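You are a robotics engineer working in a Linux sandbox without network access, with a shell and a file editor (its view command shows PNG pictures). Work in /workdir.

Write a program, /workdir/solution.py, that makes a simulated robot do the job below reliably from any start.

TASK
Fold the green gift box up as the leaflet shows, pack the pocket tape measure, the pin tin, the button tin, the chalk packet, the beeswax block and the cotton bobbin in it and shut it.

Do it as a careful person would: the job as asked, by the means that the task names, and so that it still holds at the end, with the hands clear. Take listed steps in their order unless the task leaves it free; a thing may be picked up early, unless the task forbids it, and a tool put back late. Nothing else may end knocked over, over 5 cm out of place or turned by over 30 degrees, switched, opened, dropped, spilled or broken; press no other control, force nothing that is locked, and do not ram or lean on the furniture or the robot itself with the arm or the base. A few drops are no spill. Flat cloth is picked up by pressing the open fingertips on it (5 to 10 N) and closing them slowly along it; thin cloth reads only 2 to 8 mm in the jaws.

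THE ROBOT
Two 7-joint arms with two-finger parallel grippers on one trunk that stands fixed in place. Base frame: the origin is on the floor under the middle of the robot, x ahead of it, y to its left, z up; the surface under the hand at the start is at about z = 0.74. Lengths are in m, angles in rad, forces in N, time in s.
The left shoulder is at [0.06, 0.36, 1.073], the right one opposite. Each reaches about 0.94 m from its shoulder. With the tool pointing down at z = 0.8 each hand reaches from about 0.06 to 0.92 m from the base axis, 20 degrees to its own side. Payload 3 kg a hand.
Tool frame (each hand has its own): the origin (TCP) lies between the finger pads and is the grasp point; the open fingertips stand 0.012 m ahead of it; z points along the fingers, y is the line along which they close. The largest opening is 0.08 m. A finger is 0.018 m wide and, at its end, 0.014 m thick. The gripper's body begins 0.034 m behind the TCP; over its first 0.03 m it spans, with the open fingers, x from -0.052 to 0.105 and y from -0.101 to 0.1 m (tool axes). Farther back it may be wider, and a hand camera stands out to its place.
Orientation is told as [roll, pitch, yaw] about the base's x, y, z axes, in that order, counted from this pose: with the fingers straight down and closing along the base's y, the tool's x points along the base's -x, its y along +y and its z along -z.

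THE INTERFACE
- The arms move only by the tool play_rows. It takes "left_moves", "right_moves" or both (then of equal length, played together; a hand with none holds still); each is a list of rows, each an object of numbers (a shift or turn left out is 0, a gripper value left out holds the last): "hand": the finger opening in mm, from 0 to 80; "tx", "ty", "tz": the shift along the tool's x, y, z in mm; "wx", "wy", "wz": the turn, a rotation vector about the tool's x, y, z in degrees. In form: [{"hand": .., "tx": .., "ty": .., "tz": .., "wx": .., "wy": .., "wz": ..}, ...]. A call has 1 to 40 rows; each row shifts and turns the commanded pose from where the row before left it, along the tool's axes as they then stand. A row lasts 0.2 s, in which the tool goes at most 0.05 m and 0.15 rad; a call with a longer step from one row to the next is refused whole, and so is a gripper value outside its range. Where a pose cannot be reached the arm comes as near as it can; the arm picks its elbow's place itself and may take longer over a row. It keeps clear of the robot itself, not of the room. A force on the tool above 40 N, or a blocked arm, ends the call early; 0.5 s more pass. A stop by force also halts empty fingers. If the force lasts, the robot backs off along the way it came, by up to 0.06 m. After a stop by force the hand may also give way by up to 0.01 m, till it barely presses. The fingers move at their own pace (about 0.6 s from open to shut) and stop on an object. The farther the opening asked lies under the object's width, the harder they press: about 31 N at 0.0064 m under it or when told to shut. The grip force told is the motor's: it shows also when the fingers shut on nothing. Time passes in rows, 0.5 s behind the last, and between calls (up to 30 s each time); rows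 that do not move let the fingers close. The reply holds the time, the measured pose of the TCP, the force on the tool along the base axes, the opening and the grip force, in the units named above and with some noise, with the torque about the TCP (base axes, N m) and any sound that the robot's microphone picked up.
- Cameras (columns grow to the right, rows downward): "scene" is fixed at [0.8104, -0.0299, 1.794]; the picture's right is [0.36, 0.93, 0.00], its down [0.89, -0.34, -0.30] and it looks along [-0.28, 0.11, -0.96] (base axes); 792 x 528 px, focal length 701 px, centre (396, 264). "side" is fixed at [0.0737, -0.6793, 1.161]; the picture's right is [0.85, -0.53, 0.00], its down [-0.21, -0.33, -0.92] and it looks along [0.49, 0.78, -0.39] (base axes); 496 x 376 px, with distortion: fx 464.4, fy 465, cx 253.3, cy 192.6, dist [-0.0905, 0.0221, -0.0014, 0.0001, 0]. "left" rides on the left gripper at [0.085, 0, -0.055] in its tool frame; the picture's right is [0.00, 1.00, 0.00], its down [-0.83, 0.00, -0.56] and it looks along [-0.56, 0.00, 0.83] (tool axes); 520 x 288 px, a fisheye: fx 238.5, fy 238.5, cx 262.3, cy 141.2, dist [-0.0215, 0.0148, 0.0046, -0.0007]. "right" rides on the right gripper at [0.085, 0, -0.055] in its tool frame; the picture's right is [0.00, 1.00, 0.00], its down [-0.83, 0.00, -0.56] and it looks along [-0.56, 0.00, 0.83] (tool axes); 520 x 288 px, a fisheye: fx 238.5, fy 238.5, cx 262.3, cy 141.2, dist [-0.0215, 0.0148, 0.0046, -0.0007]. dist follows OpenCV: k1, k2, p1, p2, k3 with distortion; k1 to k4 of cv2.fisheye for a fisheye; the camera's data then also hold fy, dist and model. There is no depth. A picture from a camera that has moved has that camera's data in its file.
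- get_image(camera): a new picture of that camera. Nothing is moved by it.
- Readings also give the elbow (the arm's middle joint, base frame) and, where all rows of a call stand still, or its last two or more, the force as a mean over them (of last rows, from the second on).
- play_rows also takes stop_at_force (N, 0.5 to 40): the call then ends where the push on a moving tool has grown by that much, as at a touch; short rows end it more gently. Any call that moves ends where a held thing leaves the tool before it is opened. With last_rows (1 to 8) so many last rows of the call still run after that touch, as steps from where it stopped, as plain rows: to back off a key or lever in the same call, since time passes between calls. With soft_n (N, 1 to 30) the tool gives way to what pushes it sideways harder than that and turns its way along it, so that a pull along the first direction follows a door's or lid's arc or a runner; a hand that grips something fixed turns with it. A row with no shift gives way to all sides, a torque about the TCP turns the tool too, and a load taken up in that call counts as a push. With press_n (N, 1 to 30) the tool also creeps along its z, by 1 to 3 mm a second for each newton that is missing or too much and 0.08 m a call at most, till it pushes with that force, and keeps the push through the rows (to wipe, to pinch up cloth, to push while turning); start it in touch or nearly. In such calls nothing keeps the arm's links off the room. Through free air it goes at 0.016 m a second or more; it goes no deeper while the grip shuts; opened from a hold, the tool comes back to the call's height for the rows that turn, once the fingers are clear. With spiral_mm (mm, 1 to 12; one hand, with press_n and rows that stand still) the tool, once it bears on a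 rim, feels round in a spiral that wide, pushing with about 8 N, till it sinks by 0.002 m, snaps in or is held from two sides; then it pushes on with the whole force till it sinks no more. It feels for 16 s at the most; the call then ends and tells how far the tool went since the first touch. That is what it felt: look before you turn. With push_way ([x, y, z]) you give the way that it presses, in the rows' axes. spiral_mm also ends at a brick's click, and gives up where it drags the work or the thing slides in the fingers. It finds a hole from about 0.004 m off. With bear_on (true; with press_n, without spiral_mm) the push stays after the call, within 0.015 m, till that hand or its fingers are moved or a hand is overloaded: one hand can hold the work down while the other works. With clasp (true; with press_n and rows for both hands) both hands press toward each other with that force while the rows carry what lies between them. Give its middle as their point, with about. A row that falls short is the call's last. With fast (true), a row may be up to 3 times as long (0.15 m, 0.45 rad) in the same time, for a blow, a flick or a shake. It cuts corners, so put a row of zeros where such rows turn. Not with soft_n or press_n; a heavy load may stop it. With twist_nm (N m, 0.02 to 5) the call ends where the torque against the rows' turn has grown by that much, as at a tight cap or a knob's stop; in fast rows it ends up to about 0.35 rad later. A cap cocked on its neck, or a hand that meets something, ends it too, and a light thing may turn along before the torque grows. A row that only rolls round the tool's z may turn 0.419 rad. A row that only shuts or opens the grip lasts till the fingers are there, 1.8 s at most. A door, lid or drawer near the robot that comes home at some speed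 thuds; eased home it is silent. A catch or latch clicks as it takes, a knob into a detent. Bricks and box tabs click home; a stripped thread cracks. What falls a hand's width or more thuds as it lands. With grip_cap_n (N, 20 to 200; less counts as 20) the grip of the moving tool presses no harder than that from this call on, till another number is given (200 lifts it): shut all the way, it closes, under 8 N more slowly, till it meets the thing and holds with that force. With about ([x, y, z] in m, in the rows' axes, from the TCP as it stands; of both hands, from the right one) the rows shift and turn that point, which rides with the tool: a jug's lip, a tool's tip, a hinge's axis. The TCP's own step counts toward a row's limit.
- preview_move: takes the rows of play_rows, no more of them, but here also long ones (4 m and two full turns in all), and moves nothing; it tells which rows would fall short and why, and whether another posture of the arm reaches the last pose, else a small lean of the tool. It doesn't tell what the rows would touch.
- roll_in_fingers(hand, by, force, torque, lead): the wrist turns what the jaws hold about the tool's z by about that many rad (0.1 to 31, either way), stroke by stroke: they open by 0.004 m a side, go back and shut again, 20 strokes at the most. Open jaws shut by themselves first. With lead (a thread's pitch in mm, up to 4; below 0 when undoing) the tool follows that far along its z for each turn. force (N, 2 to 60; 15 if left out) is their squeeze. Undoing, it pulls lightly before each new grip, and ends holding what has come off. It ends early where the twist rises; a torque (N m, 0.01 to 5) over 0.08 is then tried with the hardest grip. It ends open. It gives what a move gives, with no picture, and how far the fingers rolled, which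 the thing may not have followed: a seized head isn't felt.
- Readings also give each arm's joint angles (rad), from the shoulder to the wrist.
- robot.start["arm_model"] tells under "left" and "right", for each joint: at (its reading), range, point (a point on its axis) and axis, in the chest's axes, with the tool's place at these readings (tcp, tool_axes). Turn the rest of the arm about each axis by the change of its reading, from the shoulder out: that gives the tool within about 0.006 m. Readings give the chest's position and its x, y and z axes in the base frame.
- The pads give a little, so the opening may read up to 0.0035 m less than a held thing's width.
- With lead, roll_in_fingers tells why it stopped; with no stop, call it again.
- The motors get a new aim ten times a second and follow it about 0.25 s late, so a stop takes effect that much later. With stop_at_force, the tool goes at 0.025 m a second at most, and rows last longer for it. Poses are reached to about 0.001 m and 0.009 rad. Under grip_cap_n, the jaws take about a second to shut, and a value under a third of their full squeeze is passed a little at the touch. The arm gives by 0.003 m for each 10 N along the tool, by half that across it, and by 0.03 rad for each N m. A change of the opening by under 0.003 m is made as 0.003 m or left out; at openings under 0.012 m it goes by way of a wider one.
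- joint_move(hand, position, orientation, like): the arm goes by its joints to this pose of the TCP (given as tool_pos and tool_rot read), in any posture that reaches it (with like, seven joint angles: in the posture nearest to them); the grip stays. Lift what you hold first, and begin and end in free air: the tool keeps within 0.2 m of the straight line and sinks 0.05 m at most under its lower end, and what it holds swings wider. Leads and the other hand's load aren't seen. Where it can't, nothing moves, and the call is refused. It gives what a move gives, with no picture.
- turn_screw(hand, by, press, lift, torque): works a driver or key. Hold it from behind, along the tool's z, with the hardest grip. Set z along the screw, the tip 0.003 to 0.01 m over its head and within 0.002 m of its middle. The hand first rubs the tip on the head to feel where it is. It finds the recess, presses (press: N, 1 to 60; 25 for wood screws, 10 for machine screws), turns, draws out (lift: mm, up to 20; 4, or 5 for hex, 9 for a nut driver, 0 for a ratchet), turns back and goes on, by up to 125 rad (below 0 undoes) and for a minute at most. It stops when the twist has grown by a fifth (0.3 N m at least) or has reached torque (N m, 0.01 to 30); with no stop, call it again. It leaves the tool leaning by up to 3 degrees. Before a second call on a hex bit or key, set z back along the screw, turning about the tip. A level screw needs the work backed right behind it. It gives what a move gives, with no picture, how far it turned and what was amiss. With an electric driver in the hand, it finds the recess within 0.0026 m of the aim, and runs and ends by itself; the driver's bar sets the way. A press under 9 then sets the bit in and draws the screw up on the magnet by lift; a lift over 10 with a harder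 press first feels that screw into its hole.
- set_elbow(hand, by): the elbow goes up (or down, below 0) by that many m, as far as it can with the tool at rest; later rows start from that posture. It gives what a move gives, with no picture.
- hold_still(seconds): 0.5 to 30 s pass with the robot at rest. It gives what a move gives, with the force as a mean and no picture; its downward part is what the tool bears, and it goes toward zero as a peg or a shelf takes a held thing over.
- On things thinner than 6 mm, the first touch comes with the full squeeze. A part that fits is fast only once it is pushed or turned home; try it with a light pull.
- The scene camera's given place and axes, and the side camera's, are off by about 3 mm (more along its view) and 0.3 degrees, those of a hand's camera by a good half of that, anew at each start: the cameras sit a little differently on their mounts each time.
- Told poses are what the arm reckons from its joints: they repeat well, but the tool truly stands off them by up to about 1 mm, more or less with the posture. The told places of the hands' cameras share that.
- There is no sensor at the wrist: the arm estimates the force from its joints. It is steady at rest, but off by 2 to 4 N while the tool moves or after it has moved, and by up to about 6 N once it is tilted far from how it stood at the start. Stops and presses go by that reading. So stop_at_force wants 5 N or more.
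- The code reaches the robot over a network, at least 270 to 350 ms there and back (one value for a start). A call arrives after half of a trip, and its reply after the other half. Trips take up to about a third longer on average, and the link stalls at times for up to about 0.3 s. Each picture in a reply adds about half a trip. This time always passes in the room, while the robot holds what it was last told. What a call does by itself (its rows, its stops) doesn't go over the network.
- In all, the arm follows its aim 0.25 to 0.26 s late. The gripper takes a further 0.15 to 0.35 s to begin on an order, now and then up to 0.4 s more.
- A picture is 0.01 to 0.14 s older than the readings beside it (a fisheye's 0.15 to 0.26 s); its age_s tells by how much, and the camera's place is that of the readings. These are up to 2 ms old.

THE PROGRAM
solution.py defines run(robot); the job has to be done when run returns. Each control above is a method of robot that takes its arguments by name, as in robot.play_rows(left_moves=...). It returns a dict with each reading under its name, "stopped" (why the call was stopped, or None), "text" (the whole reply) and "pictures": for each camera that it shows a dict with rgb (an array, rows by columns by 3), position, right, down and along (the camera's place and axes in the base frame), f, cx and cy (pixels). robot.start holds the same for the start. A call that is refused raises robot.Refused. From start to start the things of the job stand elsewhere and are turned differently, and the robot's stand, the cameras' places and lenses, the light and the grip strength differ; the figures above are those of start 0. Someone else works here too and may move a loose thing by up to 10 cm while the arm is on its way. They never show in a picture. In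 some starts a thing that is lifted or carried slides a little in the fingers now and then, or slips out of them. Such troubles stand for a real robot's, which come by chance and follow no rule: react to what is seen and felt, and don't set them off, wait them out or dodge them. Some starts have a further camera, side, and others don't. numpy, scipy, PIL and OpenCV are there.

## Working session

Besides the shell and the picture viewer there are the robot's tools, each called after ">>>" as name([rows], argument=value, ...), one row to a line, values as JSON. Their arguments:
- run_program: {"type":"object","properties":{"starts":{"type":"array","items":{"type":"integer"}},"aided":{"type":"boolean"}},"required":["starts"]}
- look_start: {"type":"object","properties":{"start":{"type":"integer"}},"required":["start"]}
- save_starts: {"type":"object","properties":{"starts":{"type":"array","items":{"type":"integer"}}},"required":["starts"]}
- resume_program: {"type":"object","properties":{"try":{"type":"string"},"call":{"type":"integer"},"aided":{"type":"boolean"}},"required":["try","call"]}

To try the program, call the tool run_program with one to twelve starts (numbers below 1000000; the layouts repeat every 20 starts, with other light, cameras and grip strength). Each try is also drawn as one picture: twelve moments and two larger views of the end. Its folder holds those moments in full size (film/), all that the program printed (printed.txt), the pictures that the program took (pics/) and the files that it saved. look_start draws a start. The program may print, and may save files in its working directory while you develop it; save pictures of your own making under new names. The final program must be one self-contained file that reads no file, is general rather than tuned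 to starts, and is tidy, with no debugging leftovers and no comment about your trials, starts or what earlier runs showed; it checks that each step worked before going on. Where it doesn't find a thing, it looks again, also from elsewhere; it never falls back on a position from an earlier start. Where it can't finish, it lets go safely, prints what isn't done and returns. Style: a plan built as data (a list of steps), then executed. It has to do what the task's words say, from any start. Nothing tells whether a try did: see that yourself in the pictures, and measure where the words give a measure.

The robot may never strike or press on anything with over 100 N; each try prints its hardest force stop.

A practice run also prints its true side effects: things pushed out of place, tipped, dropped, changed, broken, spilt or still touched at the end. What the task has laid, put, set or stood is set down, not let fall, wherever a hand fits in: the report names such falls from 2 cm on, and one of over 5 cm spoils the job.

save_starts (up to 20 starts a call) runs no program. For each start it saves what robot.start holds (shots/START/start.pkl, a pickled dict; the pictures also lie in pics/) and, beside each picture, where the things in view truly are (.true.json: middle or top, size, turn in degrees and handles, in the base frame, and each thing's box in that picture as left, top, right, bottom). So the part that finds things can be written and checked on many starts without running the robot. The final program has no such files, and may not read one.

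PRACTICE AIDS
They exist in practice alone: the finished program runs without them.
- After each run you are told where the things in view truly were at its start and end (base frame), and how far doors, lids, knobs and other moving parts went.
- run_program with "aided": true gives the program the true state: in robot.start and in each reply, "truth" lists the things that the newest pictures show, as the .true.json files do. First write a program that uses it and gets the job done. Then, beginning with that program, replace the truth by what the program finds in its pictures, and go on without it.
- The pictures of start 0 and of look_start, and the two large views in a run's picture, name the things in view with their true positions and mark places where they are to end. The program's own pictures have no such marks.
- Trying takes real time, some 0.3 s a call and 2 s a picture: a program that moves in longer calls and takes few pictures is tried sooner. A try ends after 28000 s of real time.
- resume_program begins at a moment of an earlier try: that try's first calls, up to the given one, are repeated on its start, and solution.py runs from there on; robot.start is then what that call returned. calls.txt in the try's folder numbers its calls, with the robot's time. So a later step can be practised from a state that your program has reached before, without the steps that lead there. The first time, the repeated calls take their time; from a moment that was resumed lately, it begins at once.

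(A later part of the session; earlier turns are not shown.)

```bash
cd /workdir && ls && ls runs | tail -30 && wc -l src/*.py && cat dev/exp_ik.py
```

```text
__pycache__
dev
lg.py
mk.py
pics
runs
shots
solution.py
src
start0
tmp
084_start200
084_start201
084_start202
084_start203
084_start205
084_start206
084_start207
084_start209
084_start210
084_start213
084_start216
084_start217
085_start222
085_start223
085_start224
085_start226
085_start227
085_start228
085_start230
085_start231
085_start233
085_start236
085_start237
085_start238
086_start222
086_start226
086_start227
086_start228
086_start230
086_start236
   51 src/p1_base.py
  125 src/p2_model.py
  216 src/p3_view.py
  105 src/p4_things.py
  165 src/p5_arms.py
  163 src/p6_job.py
  521 src/p7_steps.py
   76 src/p8_plan.py
 1422 total

def run(robot):
    job = Job(robot); arms = job.arms; out = []
    tr = {x['name']: x for x in robot.start['truth']}
    b = tr.get('green gift box'); bx = b['centre'][0] * 1000 if b else 0
    place = min([(466, (472, 163, 3)), (576, (491, 125, -1)), (509, (487, 200, -1)), (569, (515, 131, 5)), (541, (470, 197, -10)), (390, (440, 120, 0))], key=lambda p: abs(p[0] - bx))[1]
    job.box = Box(*place, {'near side': 89, 'far side': 89})
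    _pose = Job.pose
    Job.pose = lambda job, point, rot, spot=(0, 0, TIP), opening=None: _pose(job, np.add(point, (0, 0, 8)), rot, spot, opening)
    _note = Arms.note
    def note(s, r):
        _note(s, r); q = r['left_joint angles']
        out.append(f"  {job.box.to_box(s.pose('left').pos).round()} " + ','.join(f'{v:.2f}' for v in q) + f" el{np.round(1000 * np.array(r['left_elbow']))} " + ('OOR' if 'out of reach' in r['text'] else '') + (r['stopped'] or ''))
        open('log.txt', 'w').write('\n'.join(out) + '\n')
    Arms.note = note
    Arms.wait = lambda s, t: None
    def elbow(z):
        by = z / 1000 - arms.reading['left_elbow'][2]
        out.append(f'set_elbow {by:.3f}')
        arms.note(robot.set_elbow(hand='left', by=float(by))); out.append(arms.reading['text'][:300].replace('\n', ' | ')); arms.settle('left')
    arms.rest('right')
    out.append(f'PLACE {place}')
    for z in (1150, 1070):
        for what in ('wing', 'ear', 'slide'):
            out.append(f'== {what} {z}')
            try:
                arms.rest('left')
                if what == 'wing':
                    job.station('left', LID_VIEW); elbow(z); push_panel(job, 'left', 'near wing', 161, 6.5, WING, 250); job.station('left', LID_VIEW)
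                elif what == 'ear':
                    job.station('left', BACK_VIEW); elbow(z); push_ear(job, 'left', 'near back ear', 140, 0); job.station('left', BACK_VIEW)
                else:
                    keep = job.box; job.box = replace(keep, x=keep.x - 75)
                    job.station('left', SLIDE_VIEW); elbow(z); arms.travel('left', job.pose((103, 214, CARD + 2), heading(0), opening=76)); job.box = keep
                    arms.move('left', [job.pose((103, 214, CARD + 2), heading(0))], 10); job.station('left', SLIDE_VIEW)
            except (Trouble, robot.Refused) as t:
                out.append(f'TROUBLE {t}')
    open('log.txt', 'w').write('\n'.join(out) + '\n')
```

```bash
cd /workdir && for s in 226 222; do echo == $s; cat runs/086_start$s/log.txt | cut -c1-200 | head -150; done
```

```text
== 226
  [   4. -129.  295.] 0.62,-0.00,0.04,2.17,-0.00,0.97,0.65 el[ 125.  310. 1389.] 
  [   5. -129.  295.] 0.62,-0.00,0.04,2.17,-0.00,0.97,0.65 el[ 125.  310. 1389.] 
PLACE (472, 163, 3)
== wing 1150
  [ -4. 358. 279.] 0.37,-0.42,-0.75,2.54,-0.35,0.96,-1.69 el[  11.  440. 1386.] 
  [ -3. 357. 280.] 0.87,-0.83,-1.16,2.49,-0.81,1.20,-1.34 el[ -18.  569. 1311.] 
  [  0. 330. 198.] 1.01,-0.72,-1.37,2.58,-0.89,0.97,-1.20 el[  24.  569. 1322.] 
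set_elbow -0.172
  [  0. 330. 198.] 1.16,-1.36,-1.40,2.53,-1.30,1.50,-0.97 el[  12.  673. 1153.] 
time: 16.1 | left_tool_pos: [0.455, 0.4924, 0.9381] | left_tool_rot: [-0.005, -0.005, -1.519] | left_force: [-0.4, 0.9, -0.2] | left_wrist_torque: [-0.21, 0.05, 0.0] | left_grip_width: 0.0 | left_gras
  [-151.  254.   94.] -1.12,-0.34,1.01,3.03,1.14,0.66,-2.71 el[  96.  273. 1386.] 
  [-150.  250.   24.] -2.10,-0.39,2.36,2.89,1.72,0.27,-2.93 el[ 198.  239. 1343.] 
  [-136.  249.   21.] -2.10,-0.43,2.36,2.86,1.68,0.29,-2.90 el[ 203.  231. 1337.] 
  [-78. 254.  48.] -2.25,-0.32,2.17,2.77,1.28,0.60,-2.80 el[ 203.  292. 1359.] 
  [-70. 254.  36.] -2.31,-0.38,2.24,2.72,1.34,0.62,-2.84 el[ 220.  282. 1347.] 
  [-125.  253.  116.] -1.37,-0.64,1.28,2.95,1.25,0.99,-2.73 el[ 103.  179. 1341.] 
  [ -0. 329. 199.] -1.65,-0.73,1.37,2.58,0.92,0.97,-2.50 el[ 157.  168. 1318.] 
== ear 1150
  [ -4. 358. 280.] -1.60,-0.78,1.13,2.50,0.76,1.16,-2.55 el[ 141.  166. 1323.] 
  [ -3. 358. 280.] 0.87,-0.83,-1.16,2.49,-0.81,1.21,-1.34 el[ -18.  570. 1311.] 
  [ -1. 169. 198.] 1.26,-0.56,-1.25,2.64,-0.73,0.85,-0.92 el[  90.  522. 1355.] 
set_elbow -0.205
  [ -0. 170. 198.] 1.51,-1.34,-1.39,2.57,-1.29,1.48,-0.58 el[ 122.  669. 1160.] 
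time: 56.4 | left_tool_pos: [0.4628, 0.3323, 0.9381] | left_tool_rot: [-0.002, 0.0, -1.52] | left_force: [-0.3, 1.1, 0.5] | left_wrist_torque: [-0.18, -0.19, -0.05] | left_grip_width: 0.0 | left_grasp
  [-124.  129.   41.] -0.38,0.42,0.88,2.99,0.96,-0.51,-0.46 el[ 249.  367. 1340.] 
  [-54.  61.  35.] -0.11,0.67,0.61,2.17,2.49,-0.56,-2.10 el[ 312.  340. 1280.] 
  [-61. 123.  98.] -0.30,0.33,0.70,2.43,2.50,-0.43,-2.15 el[ 231.  358. 1351.] 
  [-62. 123. 171.] -0.56,0.16,0.90,2.38,2.83,-0.57,-2.52 el[ 181.  360. 1376.] OOR
== slide 1150
  [-62. 123. 173.] -0.57,0.16,0.90,2.38,2.85,-0.58,-2.53 el[ 179.  360. 1377.] OOR
  [ -4. 357. 280.] 0.87,-0.83,-1.15,2.49,-0.81,1.20,-1.34 el[ -18.  568. 1312.] 
  [  0. 130. 228.] 1.03,-0.75,-0.91,2.82,-0.70,0.97,-0.80 el[  25.  546. 1339.] 
set_elbow -0.189
  [  0. 130. 228.] 1.44,-1.38,-1.22,2.75,-1.17,1.52,-0.45 el[  97.  672. 1161.] 
time: 84.8 | left_tool_pos: [0.3906, 0.2931, 0.9683] | left_tool_rot: [-0.002, -0.004, -1.522] | left_force: [0.6, 0.1, 0.3] | left_wrist_torque: [-0.12, 0.09, 0.11] | left_grip_width: 0.0 | left_gras
  [103. 215.  26.] 1.61,-1.26,-1.91,2.45,-1.62,1.12,0.94 el[ 151.  666. 1143.] 
  [103. 214.  25.] 1.79,-1.32,-1.90,2.22,-1.56,1.16,0.88 el[ 204.  649. 1125.] 
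  [ -0. 129. 228.] 1.63,-1.35,-1.31,2.53,-1.24,1.54,-0.48 el[ 157.  659. 1162.] 
== wing 1070
  [ -4. 358. 281.] 1.15,-1.43,-1.19,2.44,-1.19,1.70,-1.07 el[   4.  673. 1147.] 
  [ -3. 357. 280.] 0.87,-0.83,-1.16,2.49,-0.81,1.20,-1.34 el[ -18.  570. 1310.] 
  [  0. 331. 198.] 1.00,-0.71,-1.37,2.58,-0.90,0.96,-1.20 el[  24.  567. 1323.] 
set_elbow -0.253
  [  0. 331. 198.] 1.20,-1.61,-1.37,2.52,-1.44,1.72,-0.93 el[  22.  684. 1077.] 
time: 105.9 | left_tool_pos: [0.455, 0.4935, 0.9377] | left_tool_rot: [0.002, 0.003, -1.517] | left_force: [-2.3, 0.9, 0.4] | left_wrist_torque: [-0.05, -0.26, -0.05] | left_grip_width: 0.0 | left_gra
  [-152.  254.   95.] -1.13,-0.35,1.02,3.03,1.13,0.68,-2.71 el[  95.  269. 1385.] 
  [-149.  250.   25.] -2.02,-0.41,2.29,2.90,1.69,0.30,-2.90 el[ 193.  227. 1340.] 
  [-136.  250.   20.] -2.03,-0.46,2.29,2.86,1.67,0.34,-2.88 el[ 199.  219. 1332.] 
  [-78. 254.  48.] -2.20,-0.35,2.11,2.76,1.30,0.64,-2.81 el[ 204.  281. 1355.] 
  [-70. 254.  36.] -2.24,-0.43,2.17,2.72,1.36,0.68,-2.85 el[ 221.  267. 1341.] 
  [-125.  253.  116.] -1.35,-0.59,1.25,2.95,1.22,0.95,-2.71 el[ 102.  192. 1350.] 
  [  1. 329. 197.] -1.64,-0.69,1.37,2.59,0.88,0.94,-2.47 el[ 154.  179. 1328.] 
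== ear 1070
  [ -4. 357. 281.] -1.58,-0.74,1.12,2.50,0.73,1.15,-2.52 el[ 137.  174. 1330.] 
  [ -3. 358. 280.] 0.87,-0.83,-1.16,2.49,-0.81,1.20,-1.34 el[ -18.  569. 1311.] 
  [ -0. 170. 198.] 1.25,-0.56,-1.25,2.64,-0.73,0.84,-0.92 el[  89.  522. 1355.] 
set_elbow -0.285
  [  0. 170. 198.] 1.56,-1.59,-1.37,2.56,-1.41,1.70,-0.53 el[ 137.  677. 1083.] 
time: 146.9 | left_tool_pos: [0.4633, 0.3329, 0.9383] | left_tool_rot: [-0.002, -0.004, -1.517] | left_force: [-1.0, 0.9, 1.1] | left_wrist_torque: [-0.05, -0.11, -0.09] | left_grip_width: 0.0 | left_
  [-110.  133.  112.] 0.83,-0.22,-0.89,3.03,-1.10,0.18,0.89 el[  94.  418. 1393.] OOR
TROUBLE the left hand falls short of its pose
== slide 1070
  [-110.  133.  112.] 0.83,-0.23,-0.89,3.03,-1.10,0.18,0.88 el[  94.  418. 1393.] OOR
  [ -3. 358. 280.] 0.87,-0.83,-1.16,2.49,-0.80,1.20,-1.34 el[ -18.  569. 1311.] 
  [ -1. 130. 227.] 1.03,-0.74,-0.91,2.82,-0.70,0.97,-0.79 el[  26.  544. 1340.] 
set_elbow -0.270
  [  0. 130. 226.] 1.55,-1.68,-1.24,2.73,-1.31,1.80,-0.36 el[ 132.  678. 1066.] 
time: 161.9 | left_tool_pos: [0.3906, 0.2931, 0.9663] | left_tool_rot: [0.0, 0.0, -1.519] | left_force: [-0.3, 0.8, 1.8] | left_wrist_torque: [-0.17, 0.01, 0.07] | left_grip_width: 0.0 | left_grasp_fo
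  [103. 215.  25.] 1.57,-1.40,-1.87,2.45,-1.70,1.26,0.93 el[ 138.  676. 1102.] 
  [103. 213.  25.] 1.75,-1.45,-1.85,2.22,-1.64,1.28,0.87 el[ 195.  657. 1090.] 
  [ -1. 129. 228.] 1.64,-1.39,-1.31,2.52,-1.26,1.58,-0.47 el[ 162.  661. 1150.] 
== 222
  [123.  21. 327.] 0.31,0.14,0.07,1.90,-0.01,1.10,0.38 el[ 179.  316. 1374.] 
  [123.  21. 327.] 0.31,0.14,0.07,1.90,-0.01,1.10,0.38 el[ 179.  316. 1374.] 
PLACE (491, 125, -1)
== wing 1150
  [-49. 394. 280.] 0.05,-0.35,-0.43,2.55,-0.19,0.92,-1.81 el[  24.  397. 1396.] 
  [-48. 394. 280.] 0.87,-0.82,-1.16,2.49,-0.81,1.21,-1.34 el[ -17.  569. 1312.] 
  [ -0. 330. 199.] 1.23,-0.65,-1.46,2.50,-0.84,0.93,-1.20 el[  75.  561. 1330.] 
set_elbow -0.180
  [  0. 330. 198.] 1.35,-1.36,-1.42,2.44,-1.33,1.50,-0.94 el[  71.  677. 1149.] 
time: 16.2 | left_tool_pos: [0.4969, 0.4547, 0.9383] | left_tool_rot: [0.003, -0.005, -1.586] | left_force: [1.2, -0.2, 1.1] | left_wrist_torque: [-0.21, 0.16, 0.09] | left_grip_width: 0.0 | left_gras
  [-152.  254.   94.] 0.99,-0.52,-1.56,3.00,-0.67,0.40,-1.46 el[  44.  535. 1348.] 
  [-148.  251.   36.] 2.77,-0.18,-2.88,3.01,0.01,-0.04,-1.71 el[ 193.  389. 1370.] OOR
  [-139.  253.   22.] 2.85,-0.27,-2.85,2.96,0.36,-0.11,-1.96 el[ 220.  384. 1357.] 
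  [-139.  253.   22.] 2.85,-0.27,-2.85,2.96,0.36,-0.11,-1.96 el[ 220.  384. 1357.] OOR
TROUBLE the left hand falls short of its pose
== ear 1150
  [-48. 395. 280.] 1.89,0.46,-2.31,2.53,0.41,0.98,-2.28 el[  89.  254. 1381.] 
  [-48. 394. 280.] 0.86,-0.83,-1.16,2.49,-0.81,1.20,-1.33 el[ -20.  569. 1311.] 
  [ -1. 170. 198.] 1.49,-0.47,-1.38,2.54,-0.66,0.82,-0.96 el[ 131.  495. 1362.] 
set_elbow -0.212
  [ -1. 170. 198.] 1.69,-1.32,-1.42,2.46,-1.30,1.47,-0.58 el[ 176.  652. 1163.] 
time: 42.2 | left_tool_pos: [0.4934, 0.2946, 0.9384] | left_tool_rot: [-0.004, 0.002, -1.59] | left_force: [1.1, 1.4, 0.4] | left_wrist_torque: [-0.27, 0.19, 0.02] | left_grip_width: 0.0 | left_grasp_
  [-125.  129.   41.] 1.11,0.42,-0.94,2.89,-0.99,-0.35,1.22 el[ 196.  234. 1342.] 
  [-54.  61.  35.] -0.17,0.39,0.48,2.58,-0.50,0.33,0.76 el[ 251.  354. 1338.] 
  [-62. 123.  97.] -0.33,0.07,0.55,2.82,-0.31,0.17,0.51 el[ 160.  348. 1383.] 
  [  1. 170. 198.] -0.12,-0.10,0.27,2.58,0.05,0.67,-1.48 el[ 108.  344. 1396.] 
== slide 1150
  [-48. 395. 280.] -0.35,-0.31,-0.04,2.55,-0.01,0.91,-1.96 el[  41.  357. 1399.] 
  [-47. 394. 280.] 0.87,-0.83,-1.16,2.49,-0.81,1.21,-1.34 el[ -18.  569. 1311.] 
  [ -1. 130. 228.] 1.20,-0.61,-0.96,2.72,-0.64,0.91,-0.82 el[  72.  517. 1359.] 
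set_elbow -0.209
  [ -0. 130. 227.] 1.64,-1.37,-1.27,2.64,-1.22,1.54,-0.42 el[ 161.  659. 1159.] 
time: 69.7 | left_tool_pos: [0.418, 0.255, 0.9667] | left_tool_rot: [0.002, 0.004, -1.586] | left_force: [0.9, 0.4, -0.2] | left_wrist_torque: [-0.01, 0.19, 0.17] | left_grip_width: 0.0 | left_grasp_f
  [103. 214.  26.] 1.78,-1.31,-1.89,2.35,-1.61,1.16,0.94 el[ 202.  649. 1128.] 
  [102. 213.  25.] 1.94,-1.37,-1.89,2.11,-1.55,1.20,0.85 el[ 247.  625. 1111.] 
  [ -1. 130. 229.] 1.80,-1.37,-1.35,2.42,-1.27,1.56,-0.49 el[ 207.  640. 1155.] 
== wing 1070
  [-48. 394. 280.] 1.14,-1.41,-1.20,2.43,-1.18,1.68,-1.08 el[   2.  671. 1154.] 
  [-47. 395. 280.] 0.87,-0.83,-1.16,2.49,-0.81,1.20,-1.34 el[ -18.  569. 1311.] 
  [ -0. 330. 198.] 1.23,-0.65,-1.46,2.49,-0.84,0.93,-1.20 el[  77.  561. 1330.] 
set_elbow -0.260
  [ -0. 330. 198.] 1.39,-1.60,-1.38,2.43,-1.45,1.72,-0.90 el[  83.  686. 1079.] 
time: 90.2 | left_tool_pos: [0.4965, 0.4545, 0.9381] | left_tool_rot: [0.0, 0.0, -1.589] | left_force: [1.5, 0.9, 0.6] | left_wrist_torque: [-0.22, 0.06, 0.29] | left_grip_width: 0.0 | left_grasp_forc
  [-151.  253.   95.] 1.00,-0.54,-1.58,2.99,-0.70,0.42,-1.44 el[  41.  542. 1344.] 
  [-149.  250.   35.] 2.76,-0.18,-2.86,3.02,0.00,-0.04,-1.70 el[ 193.  390. 1370.] OOR
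  [-140.  252.   21.] 2.88,-0.27,-2.88,2.96,0.36,-0.10,-1.96 el[ 221.  381. 1356.] 
  [-140.  252.   21.] 2.88,-0.27,-2.88,2.96,0.36,-0.10,-1.96 el[ 221.  381. 1356.] OOR
TROUBLE the left hand falls short of its pose
== ear 1070
  [-49. 395. 280.] 1.84,0.49,-2.26,2.53,0.46,0.99,-2.32 el[  94.  243. 1376.] 
  [-47. 395. 280.] 0.87,-0.83,-1.16,2.48,-0.80,1.21,-1.34 el[ -17.  569. 1312.] 
  [ -1. 170. 197.] 1.49,-0.47,-1.38,2.55,-0.68,0.81,-0.95 el[ 130.  496. 1362.] 
set_elbow -0.292
  [ -1. 170. 197.] 1.74,-1.64,-1.38,2.46,-1.47,1.74,-0.53 el[ 192.  659. 1069.] 
time: 115.3 | left_tool_pos: [0.4928, 0.2945, 0.9372] | left_tool_rot: [0.009, 0.003, -1.592] | left_force: [0.7, -0.7, 0.9] | left_wrist_torque: [0.03, 0.2, 0.12] | left_grip_width: 0.0 | left_grasp_
  [-126.  129.   42.] 1.07,0.37,-0.88,2.91,-0.89,-0.31,1.12 el[ 195.  247. 1348.] 
  [-53.  60.  35.] -0.14,0.38,0.46,2.58,-0.46,0.33,0.73 el[ 250.  349. 1339.] 
  [-61. 123.  98.] -0.28,0.07,0.51,2.81,-0.29,0.18,0.50 el[ 161.  347. 1383.] 
  [  1. 170. 198.] -0.08,-0.10,0.23,2.57,0.04,0.68,-1.48 el[ 109.  345. 1396.] 
== slide 1070
  [-48. 394. 279.] -0.32,-0.31,-0.07,2.55,-0.03,0.91,-1.94 el[  40.  359. 1399.] 
  [-48. 394. 279.] 0.87,-0.83,-1.16,2.49,-0.81,1.20,-1.34 el[ -18.  569. 1311.] 
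  [  0. 130. 228.] 1.21,-0.62,-0.98,2.72,-0.65,0.92,-0.81 el[  73.  520. 1357.] 
set_elbow -0.287
  [  1. 130. 228.] 1.72,-1.62,-1.26,2.62,-1.33,1.76,-0.36 el[ 186.  661. 1082.] 
time: 143.4 | left_tool_pos: [0.4188, 0.2549, 0.9685] | left_tool_rot: [0.0, 0.0, -1.585] | left_force: [2.2, 0.3, -1.3] | left_wrist_torque: [-0.06, 0.27, 0.03] | left_grip_width: 0.0 | left_grasp_fo
  [103. 214.  26.] 1.76,-1.39,-1.87,2.35,-1.65,1.23,0.93 el[ 197.  655. 1107.] 
  [104. 213.  26.] 1.92,-1.44,-1.85,2.10,-1.60,1.26,0.85 el[ 244.  629. 1092.] 
  [ -1. 130. 229.] 1.81,-1.41,-1.34,2.42,-1.30,1.60,-0.48 el[ 211.  641. 1141.] 
```

```bash
cd /workdir && cat src/p1_base.py src/p2_model.py src/p5_arms.py src/p6_job.py
```

```text
"""Folds the green gift box, packs the six sewing things in it and shuts it.

Lengths are in mm and angles in degrees, except where they pass to or from the robot.
The box frame has its origin under the middle of the box's floor, Y toward the lid, X across and Z up.
"""
from contextlib import suppress
from dataclasses import dataclass, field, replace

import cv2
import numpy as np
from scipy.ndimage import map_coordinates
from scipy.spatial.distance import cdist
from scipy.spatial.transform import Rotation

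TABLE = 740.0
EX, EY, EZ = np.eye(3)


class Trouble(Exception):
    """A step did not work."""


class Slipped(Trouble):
    """What the jaws held has left them."""


class FellShort(Trouble):
    """An arm did not get to its pose."""


def turn(axis, degrees):
    return Rotation.from_rotvec(np.radians(degrees) * np.asarray(axis, float)).as_matrix()


def cos(degrees):
    return np.cos(np.radians(degrees))


def sin(degrees):
    return np.sin(np.radians(degrees))


def wrap(degrees, period=360):
    return (degrees + period / 2) % period - period / 2


def sweep(start, end, step):
    """Values from start to end, both included, at most step apart."""
    return np.linspace(start, end, int(np.ceil(abs(end - start) / step)) + 1)


# ---------------------------------------------------------------- the box

CARD = 3.0
FLOOR_X, FLOOR_Y = 91.5, 81.6       # creases round the floor
WALL = 50.0                         # height of the walls
EAR_Y = 78.4                        # creases of the ears
LID_X, LID_Y, FLAP_Y = 87.2, 131.7, 284.5
WING, FLAP, FRONT = 41.8, 43.0, 104.5       # lengths from crease to free edge


@dataclass
class Panel:
    parent: str
    hinge: tuple        # a point of the crease in the flat blank
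    out: tuple          # the way in which the panel leaves the crease
    outline: list       # anticlockwise


def make_panels():
    def across(*half):
        return list(half) + [(-x, y) for x, y in reversed(half)]

    panels = {
        'floor': Panel(None, (0, 0), (0, 1), across((FLOOR_X, -FLOOR_Y), (FLOOR_X, FLOOR_Y))),
        'front wall': Panel('floor', (0, -FLOOR_Y), (0, -1), across((92, -131.5), (92, -FLOOR_Y))),
        'wall top': Panel('front wall', (0, -131.5), (0, -1), across((88, -138.2), (88, -131.5))),
        'inner wall': Panel('wall top', (0, -138.2), (0, -1), across((86, -186.1), (88, -138.2))),
        'back wall': Panel('floor', (0, FLOOR_Y), (0, 1), across((92, FLOOR_Y), (92, LID_Y))),
        'lid': Panel('back wall', (0, LID_Y), (0, 1), across((LID_X, LID_Y), (LID_X, FLAP_Y))),
        'flap': Panel('lid', (0, FLAP_Y), (0, 1), across((80.5, FLAP_Y), (77.3, 309), (69.3, 327.5))),
    }
    for s, side in ((1, 'far'), (-1, 'near')):
        def mirrored(*points):
            return [(s * x, y) for x, y in points[::s]]

        wall = f'{side} side'
        panels[wall] = Panel('floor', (s * FLOOR_X, 0), (s, 0), mirrored(
            (FLOOR_X, -EAR_Y), (141.5, -EAR_Y), (141.5, EAR_Y), (FLOOR_X, EAR_Y)))
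        panels[f'{side} front ear'] = Panel(wall, (0, -EAR_Y), (0, -1), mirrored(
            (94.5, -137.3), (129.5, -137.3), (139.5, -119), (139.5, -EAR_Y), (94.5, -EAR_Y)))
        panels[f'{side} back ear'] = Panel(wall, (0, EAR_Y), (0, 1), mirrored(
            (94.5, EAR_Y), (139.5, EAR_Y), (139.5, 118), (129.5, 136.4), (94.5, 136.4)))
        panels[f'{side} wing'] = Panel('lid', (s * LID_X, 0), (s, 0), mirrored(
            (LID_X, 138.5), (107, 149), (120.7, 168), (129, 191), (129, 263.2), (LID_X, 279.2)))
    return panels


PANELS = make_panels()


@dataclass
class Box:
    """Where the box stands and how far each crease is folded."""
    x: float
    y: float
    yaw: float
    fold: dict = field(default_factory=dict)

    @property
    def axes(self):
        return turn(EZ, self.yaw)

    def to_base(self, points):
        return np.asarray(points, float) @ self.axes.T + (self.x, self.y, TABLE)

    def to_box(self, points):
        return (np.asarray(points, float) - (self.x, self.y, TABLE)) @ self.axes

    def folded(self, angles):
        return replace(self, fold={**self.fold, **angles})

    def toward(self, other, share):
        x, y, yaw = np.dot((1 - share, share), [(box.x, box.y, box.yaw) for box in (self, other)])
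        return replace(self, x=x, y=y, yaw=yaw)

    def frames(self):
        """For each panel, the turn and shift that take it from the flat blank to the base frame."""
        frames = {None: (self.axes, np.array([self.x, self.y, TABLE]))}
        for name, panel in PANELS.items():
            rot = turn(np.cross([*panel.out, 0], EZ), self.fold.get(name, 0))
            hinge = np.array([*panel.hinge, CARD / 2])
            parent_rot, parent_shift = frames[panel.parent]
            frames[name] = parent_rot @ rot, parent_rot @ (hinge - rot @ hinge) + parent_shift
        return frames

    def place(self, names, points):
        """Base-frame places of points of the flat blank, each riding on its named panel."""
        placed = np.empty_like(points)
        for name, (rot, shift) in self.frames().items():
            placed[names == name] = points[names == name] @ rot.T + shift
        return placed

    def first_hit(self, eye, rays):
        """How many lengths along each ray from the eye the card is met; inf where it is not."""
        first = np.full(len(rays), np.inf)
        frames = self.frames()
        for name, panel in PANELS.items():
            rot, shift = frames[name]
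            start, way = (eye - shift) @ rot, rays @ rot
            corners = np.array(panel.outline)
            sides = np.roll(corners, -1, 0) - corners
            for face in (0, CARD):
                depth = (face - start[2]) / (way[:, 2] + 1e-12)
                to = (start[:2] + depth[:, None] * way[:, :2])[:, None] - corners
                inside = (sides[:, 0] * to[..., 1] >= sides[:, 1] * to[..., 0]).all(1) & (depth > 0)
                first[inside] = np.minimum(first, depth)[inside]
        return first

    def rim(self, eye, only=PANELS, step=5):
        """Points along the panels' outlines, on the faces turned to the eye: names, points and outward ways."""
        names, points, ways = [], [], []
        frames = self.frames()
        for name in only:
            rot, shift = frames[name]
            face = CARD if ((eye - shift) @ rot)[2] > CARD / 2 else 0
            corners = np.array([(x, y, face) for x, y in PANELS[name].outline], float)
            for a, b in zip(corners, np.roll(corners, -1, 0)):
                length = np.linalg.norm(b - a)
                for along in np.arange(3 + (length - 6) % step / 2, length - 2.9, step):
                    names.append(name)
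                    points.append(a + (b - a) * along / length)
                    ways.append(np.cross((b - a) / length, EZ))
        return np.array(names), np.array(points), np.array(ways)




# ---------------------------------------------------------------- the arms

OTHER = {'left': 'right', 'right': 'left'}
SHOULDER = {'left': np.array([60.0, 360.0]), 'right': np.array([60.0, -360.0])}
DOWN = np.diag([-1.0, 1.0, -1.0])
TIP, FINGER = 12.0, 14.0        # how far the fingertips stand ahead of the TCP, and their thickness
REST = {'left': ((450, 520, 1020), -90, (0.89, -0.87, -1.17, 2.49, -0.84, 1.24, -1.31)),      # place, heading and
        'right': ((450, -250, 1020), 90, (1.01, -0.48, -0.72, 2.59, -0.38, 0.97, -1.0))}      # joint angles, elbow out
GIVE = 0.33, 0.55               # mm by which an arm yields to each newton, at the least and at the most


def heading(yaw, about_x=0, about_y=0):
    """The tool's axes: fingers down, turned by yaw, then leant about the x and y axes."""
    return turn(EX, about_x) @ turn(EY, about_y) @ turn(EZ, yaw) @ DOWN


def block(xs, ys, zs):
    return np.array([(x, y, z) for x in xs for y in ys for z in zs], float)


@dataclass
class Pose:
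    pos: np.ndarray
    rot: np.ndarray
    opening: float = None       # None leaves the jaws as they are

    def shifted(self, by):
        return Pose(self.pos + by, self.rot)

    def at_height(self, height):
        return self.shifted((TABLE + height - self.pos[2]) * EZ)

    def line_to(self, end, step, count=None):
        """The poses of the rows that lead to end; the jaws get their order in the first."""
        shift, spin = end.pos - self.pos, Rotation.from_matrix(self.rot.T @ end.rot).as_rotvec(degrees=True)
        count = count or int(np.ceil(max(np.linalg.norm(shift) / step, np.linalg.norm(spin) / min(7.5, 3 * step), 0.5)))
        return [Pose(self.pos + shift * k / count, self.rot @ turn(spin, k / count), end.opening if k == 1 else None)
                for k in range(1, count + 1)]


class Arms:
    def __init__(self, robot):
        self.robot, self.reading = robot, robot.start
        self.aim = {hand: self.pose(hand) for hand in OTHER}
        self.ordered = {}           # the opening that each gripper was last told
        self.clicks = 0

    def pose(self, hand):
        rot = Rotation.from_euler('xyz', self.reading[f'{hand}_tool_rot']).as_matrix() @ DOWN
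        return Pose(1000 * np.array(self.reading[f'{hand}_tool_pos']), rot)

    def opening(self, hand):
        return 1000 * self.reading[f'{hand}_grip_width']

    def force(self, hand):
        return np.array(self.reading[f'{hand}_force'])

    def left_elbow_out(self):
        """How far the left elbow stands out to the left of the line from its shoulder to its hand."""
        ahead, elbow = self.pose('left').pos[:2] - SHOULDER['left'], 1000 * np.array(self.reading['left_elbow'][:2])
        return np.linalg.det([ahead, elbow - SHOULDER['left']]) / np.linalg.norm(ahead)

    def settle(self, *hands):
        """Takes the hands' measured poses as those from which the next rows start."""
        for hand in hands:
            self.aim[hand] = self.pose(hand)

    def note(self, reading):
        self.reading = reading
        self.clicks += sum(line.count('click') for line in reading['text'].split('\n') if 'heard' in line)

    def play(self, paths, **options):
        """Plays one pose a row for each hand. Returns whether a touch that was asked for ended it."""
        for first in range(0, max(map(len, paths.values())), 40):
            moves = {f'{hand}_moves': [self.row(hand, pose) for pose in poses[first:first + 40]]
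                     for hand, poses in paths.items()}
            self.note(self.robot.play_rows(**moves, **options))
            if self.reading['stopped']:
                self.settle(*OTHER)
                self.ordered.clear()
                if 'left the tool' in self.reading['stopped']:
                    raise Slipped(self.reading['stopped'])
                if 'stop_at_force' in options:
                    return True
                raise Trouble(self.reading['stopped'])
            for hand in paths:
                pose, aim, load = self.pose(hand), self.aim[hand], np.linalg.norm(self.force(hand))
                missed = np.linalg.norm(pose.pos - aim.pos) - GIVE[1] * load
                if missed > 5 or np.degrees(Rotation.from_matrix(aim.rot.T @ pose.rot).magnitude()) > 1.5 + 0.2 * load:
                    self.settle(hand)
                if missed > 12:
                    raise FellShort(f'the {hand} hand falls short of its pose')
        return False

    def row(self, hand, pose):
        last, self.aim[hand] = self.aim[hand], pose
        spin = Rotation.from_matrix(last.rot.T @ pose.rot).as_rotvec(degrees=True)
        row = dict(zip(('tx', 'ty', 'tz', 'wx', 'wy', 'wz'), map(float, (*(pose.pos - last.pos) @ last.rot, *spin))))
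        if pose.opening not in (None, self.ordered.get(hand)):
            row['hand'] = self.ordered[hand] = float(pose.opening)
        return row

    def move(self, hand, poses, step=40, **options):
        """Goes through the poses in straight lines, at most step mm a row."""
        rows = []
        for start, end in zip([self.aim[hand], *poses], poses):
            rows += start.line_to(end, step)
        return self.play({hand: rows}, **options)

    def travel(self, hand, pose, height=150):
        """Goes up, across at that height over the table or higher, and down to the pose."""
        start = self.aim[hand]
        way = [end.at_height(max(height, end.pos[2] - TABLE)) for end in (start, pose)]
        self.move(hand, [way[0], replace(way[1], opening=pose.opening), pose, pose])
        self.aim[hand] = Pose(self.pose(hand).pos, self.aim[hand].rot)

    def rest(self, hand):
        """Draws the arm back, and swings its elbow out so that the forearm keeps off the other arm."""
        place, yaw, joints = REST[hand]
        with suppress(FellShort):
            self.travel(hand, Pose(np.array(place), heading(yaw)), 250)
        if abs(np.subtract(self.reading[f'{hand}_joint angles'], joints)).max() > 0.25:
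            with suppress(self.robot.Refused):
                self.note(self.robot.joint_move(hand=hand, position=[length / 1000 for length in place],
                                                orientation=[0, 0, float(np.radians(yaw))], like=list(joints)))
                self.settle(hand)

    def rise(self, hand, by, step=40):
        self.move(hand, [self.aim[hand].shifted(by * EZ)], step)

    def jaws(self, hand, opening, rows=2, **options):
        self.play({hand: [replace(self.aim[hand], opening=opening)] * rows}, **options)

    def wait(self, seconds):
        self.note(self.robot.hold_still(seconds=seconds))

    def bear(self, hand, force):
        """Lowers or lifts the hand's aim till the fingers bear on what is under them with that force."""
        for _ in range(6):
            missing = force - self.force(hand)[2]
            if abs(missing) < 2:
                break
            self.rise(hand, -missing * GIVE[0], 3)

    def let_up(self, hand):
        """Eases off what the hand bears on. A stop on the way has taken the push off, too."""
        clear = self.pose(hand).pos[2] + 12
        for _ in range(3):
            with suppress(Trouble):
                return self.rise(hand, clear - self.aim[hand].pos[2], 5)

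    def parts(self, hand):
        """The corners of convex bodies that cover the hand and its forearm."""
        pose, half = self.pose(hand), self.opening(hand) / 2
        bodies = [block((-25, 25), (y, y + 26), (-32, -100)) for y in range(-104, 104, 26)]
        for s in (1, -1):
            bodies.append(np.vstack([block((-10, 10), (s * (half - 2), s * (half + 16)), (13, -10)),
                                     block((-13, 13), (s * (half - 2), s * (half + 32)), (-34,))]))
        rear = [block((-55, 108), (-25, 25), (-42, -100)), block((-60, 60), (-60, 60), (-100, -330))]
        bodies, rear = ([part @ pose.rot.T + pose.pos for part in parts] for parts in (bodies, rear))
        cube = block(*[(-70, 70)] * 3)
        forearm = np.vstack([cube + pose.pos - 260 * pose.rot[:, 2], cube + 1000 * np.array(self.reading[f'{hand}_elbow'])])
        return bodies, rear + [forearm]


# ---------------------------------------------------------------- what is known, and how it is kept up to date

@dataclass(frozen=True)
class Hold:
    """One hand's open fingertips bear on the card, so that the other hand can work."""
    hand: str
    spot: tuple
    force: float
    lean: float


FACING = {'left': -90, 'right': 90}         # headings at which each hand's camera looks toward the other hand
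PARKED = {'left': (0, 420, 200), 'right': (0, -200, 200)}


class Job:
    def __init__(self, robot):
        self.robot, self.arms = robot, Arms(robot)
        self.mounts = {hand: np.zeros(6) for hand in OTHER}
        self.box = self.holding = self.looked = None
        self.places = {}            # of the things that are still on the table
        self.edge = self.leaflet = np.zeros((0, 2))

    def pose(self, point, rot, spot=(0, 0, TIP), opening=None):
        """The pose, with axes given in the box frame, that brings a spot of the tool to a point of the box frame."""
        rot = self.box.axes @ rot
        return Pose(self.box.to_base(point) - rot @ spot, rot, opening)

    def station(self, hand, point):
        with suppress(FellShort):
            self.arms.travel(hand, self.pose(point, heading(FACING[hand]), (0, 0, 0), 0), point[2])

    def view(self, camera):
        view = View(self.robot.get_image(camera=camera)['pictures'][camera], self.mounts.get(camera, np.zeros(6)))
        for hand in OTHER:
            front, rear = self.arms.parts(hand)
            for part in front + rear * (hand != camera):
                view.hide(part)
        return view

    def look(self, hand, *changed, most=110):
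        """Measures the box anew through the hand's camera. changed names creases that may stand at any angle up to most."""
        view, box = self.view(hand), self.box
        for wide in (False, True):
            if wide:
                box = search_box(view, self.box, 120, 24)[0]
            for name in changed:
                box = box.folded({name: measure_crease(view, box, name, most)})
            box, share = fit_box([view], box, [name for name in box.fold if name not in FIXED])
            if share > 0.45:
                self.box = box
                return view
        raise Trouble('the box does not look as it should')

    def angle(self, name):
        return self.box.fold.get(name, 0)

    def expect(self, angles):
        self.box = self.box.folded(angles)

    def take_hold(self, hold):
        """Changes over to this hold, or to none."""
        if hold == self.holding:
            return
        self.let_go()
        self.looked = None
        if hold:
            x, y, z = hold.spot
            self.station(OTHER[hold.hand], PARKED[OTHER[hold.hand]])
            self.station(hold.hand, (x, min(y, 90) if hold.hand == 'right' else y, 200))
            self.look(hold.hand)
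            rot = heading(FACING[hold.hand], hold.lean * np.sign(FACING[hold.hand]))
            pose = self.pose((x, y, z + CARD + 2), rot, (9, 0, TIP))
            self.arms.move(hold.hand, [replace(pose.at_height(130), opening=80), pose.shifted(12 * EZ), pose])
            self.holding = hold
            self.arms.bear(hold.hand, hold.force)
            if not -10 < self.arms.pose(hold.hand).pos[2] - pose.pos[2] < 3:
                raise Trouble('the card is not where the fingers should bear on it')

    def let_go(self):
        if self.holding:
            hand, self.holding = self.holding.hand, None
            self.arms.let_up(hand)
            self.arms.rise(hand, 90)

    def clear(self):
        """Takes both hands straight up, apart and to rest."""
        self.holding = self.looked = None
        for hand in OTHER:
            if 2 < self.arms.opening(hand) < 60:
                with suppress(Trouble):
                    self.arms.jaws(hand, self.arms.opening(hand) + 18, 4)
        for hand in sorted(OTHER, key=lambda hand: -self.arms.pose(hand).pos[2]):
            self.arms.let_up(hand)
            pose = self.arms.aim[hand]
            above = pose.at_height(max(200, pose.pos[2] - TABLE))
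            with suppress(Trouble):
                self.arms.move(hand, [above, above.shifted(-100 * np.sign(FACING[hand]) * EY)])
        for hand in OTHER:
            with suppress(Trouble):
                self.arms.rest(hand)


FIXED = ('wall top', 'inner wall')


def look_from(job, hand, x, y, height, yaw):
    with suppress(FellShort):
        job.arms.travel(hand, Pose(np.array([x, y, TABLE + height]), heading(yaw), 80), height)
    return job.view(hand)


def locate_blank(job):
    for place in (None, (430, 400), (430, 200), (600, 300)):
        view = look_from(job, 'left', *place, 300, -90) if place else job.view('left')
        box = find_blank(view)
        if box:
            box, share = fit_box([view], box)
            if share > 0.6:
                return box
    raise Trouble('the blank is not to be seen')


def locate_things(job, things, views=()):
    """Notes where the things lie, looking from more and more places till all have been seen."""
    views, places = list(views), [(540, -130, 90), (500, -350, 90), (380, -200, 0), (580, -150, 0), (580, 50, 0), (480, -550, 90)]
    while True:
        for thing in things:
            found = [sighting for sighting in (find_thing(view, thing) for view in views) if sighting]
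            job.places[thing.name] = min(found, key=lambda sighting: sighting.misfit, default=None)
        missing = [thing.name for thing in things if not job.places[thing.name] or job.places[thing.name].misfit > 0.3]
        if not missing or not places:
            break
        x, y, yaw = places.pop(0)
        views.append(look_from(job, 'right', x, y, 260, yaw))
    for name in missing:
        if not job.places[name]:
            del job.places[name]
            raise Trouble(f'the {name} is not to be seen')


def survey(job):
    """Finds everything, and learns from several views of the blank how each hand's camera truly sits."""
    job.box = locate_blank(job)
    views = {}
    for hand, spots in (('left', ((0, 60, -90), (-60, 40, 0), (-30, 220, -45))),
                        ('right', ((-40, -130, 45), (-60, -30, 0), (0, -150, 90)))):
        views[hand] = []
        for x, y, yaw in spots:
            x, y, _ = job.box.to_base((x, y, 0))
            views[hand].append(look_from(job, hand, max(x, 400), y, 230, yaw))
        mount = np.zeros(6)
        box, share = fit_box(views[hand], job.box, mounts=mount)
        if share < 0.6:
            raise Trouble('the blank does not look as it should')
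        job.box, job.mounts[hand] = box, mount
        if hand == 'left':
            job.arms.travel(hand, Pose(np.array([430, box.y + 380, TABLE + 230]), heading(-90)))
    job.edge = find_table_edge([views['left'][0], views['right'][0]], job.box)
    job.leaflet = find_leaflet(views['left'], job.box)
    locate_things(job, THINGS)
```

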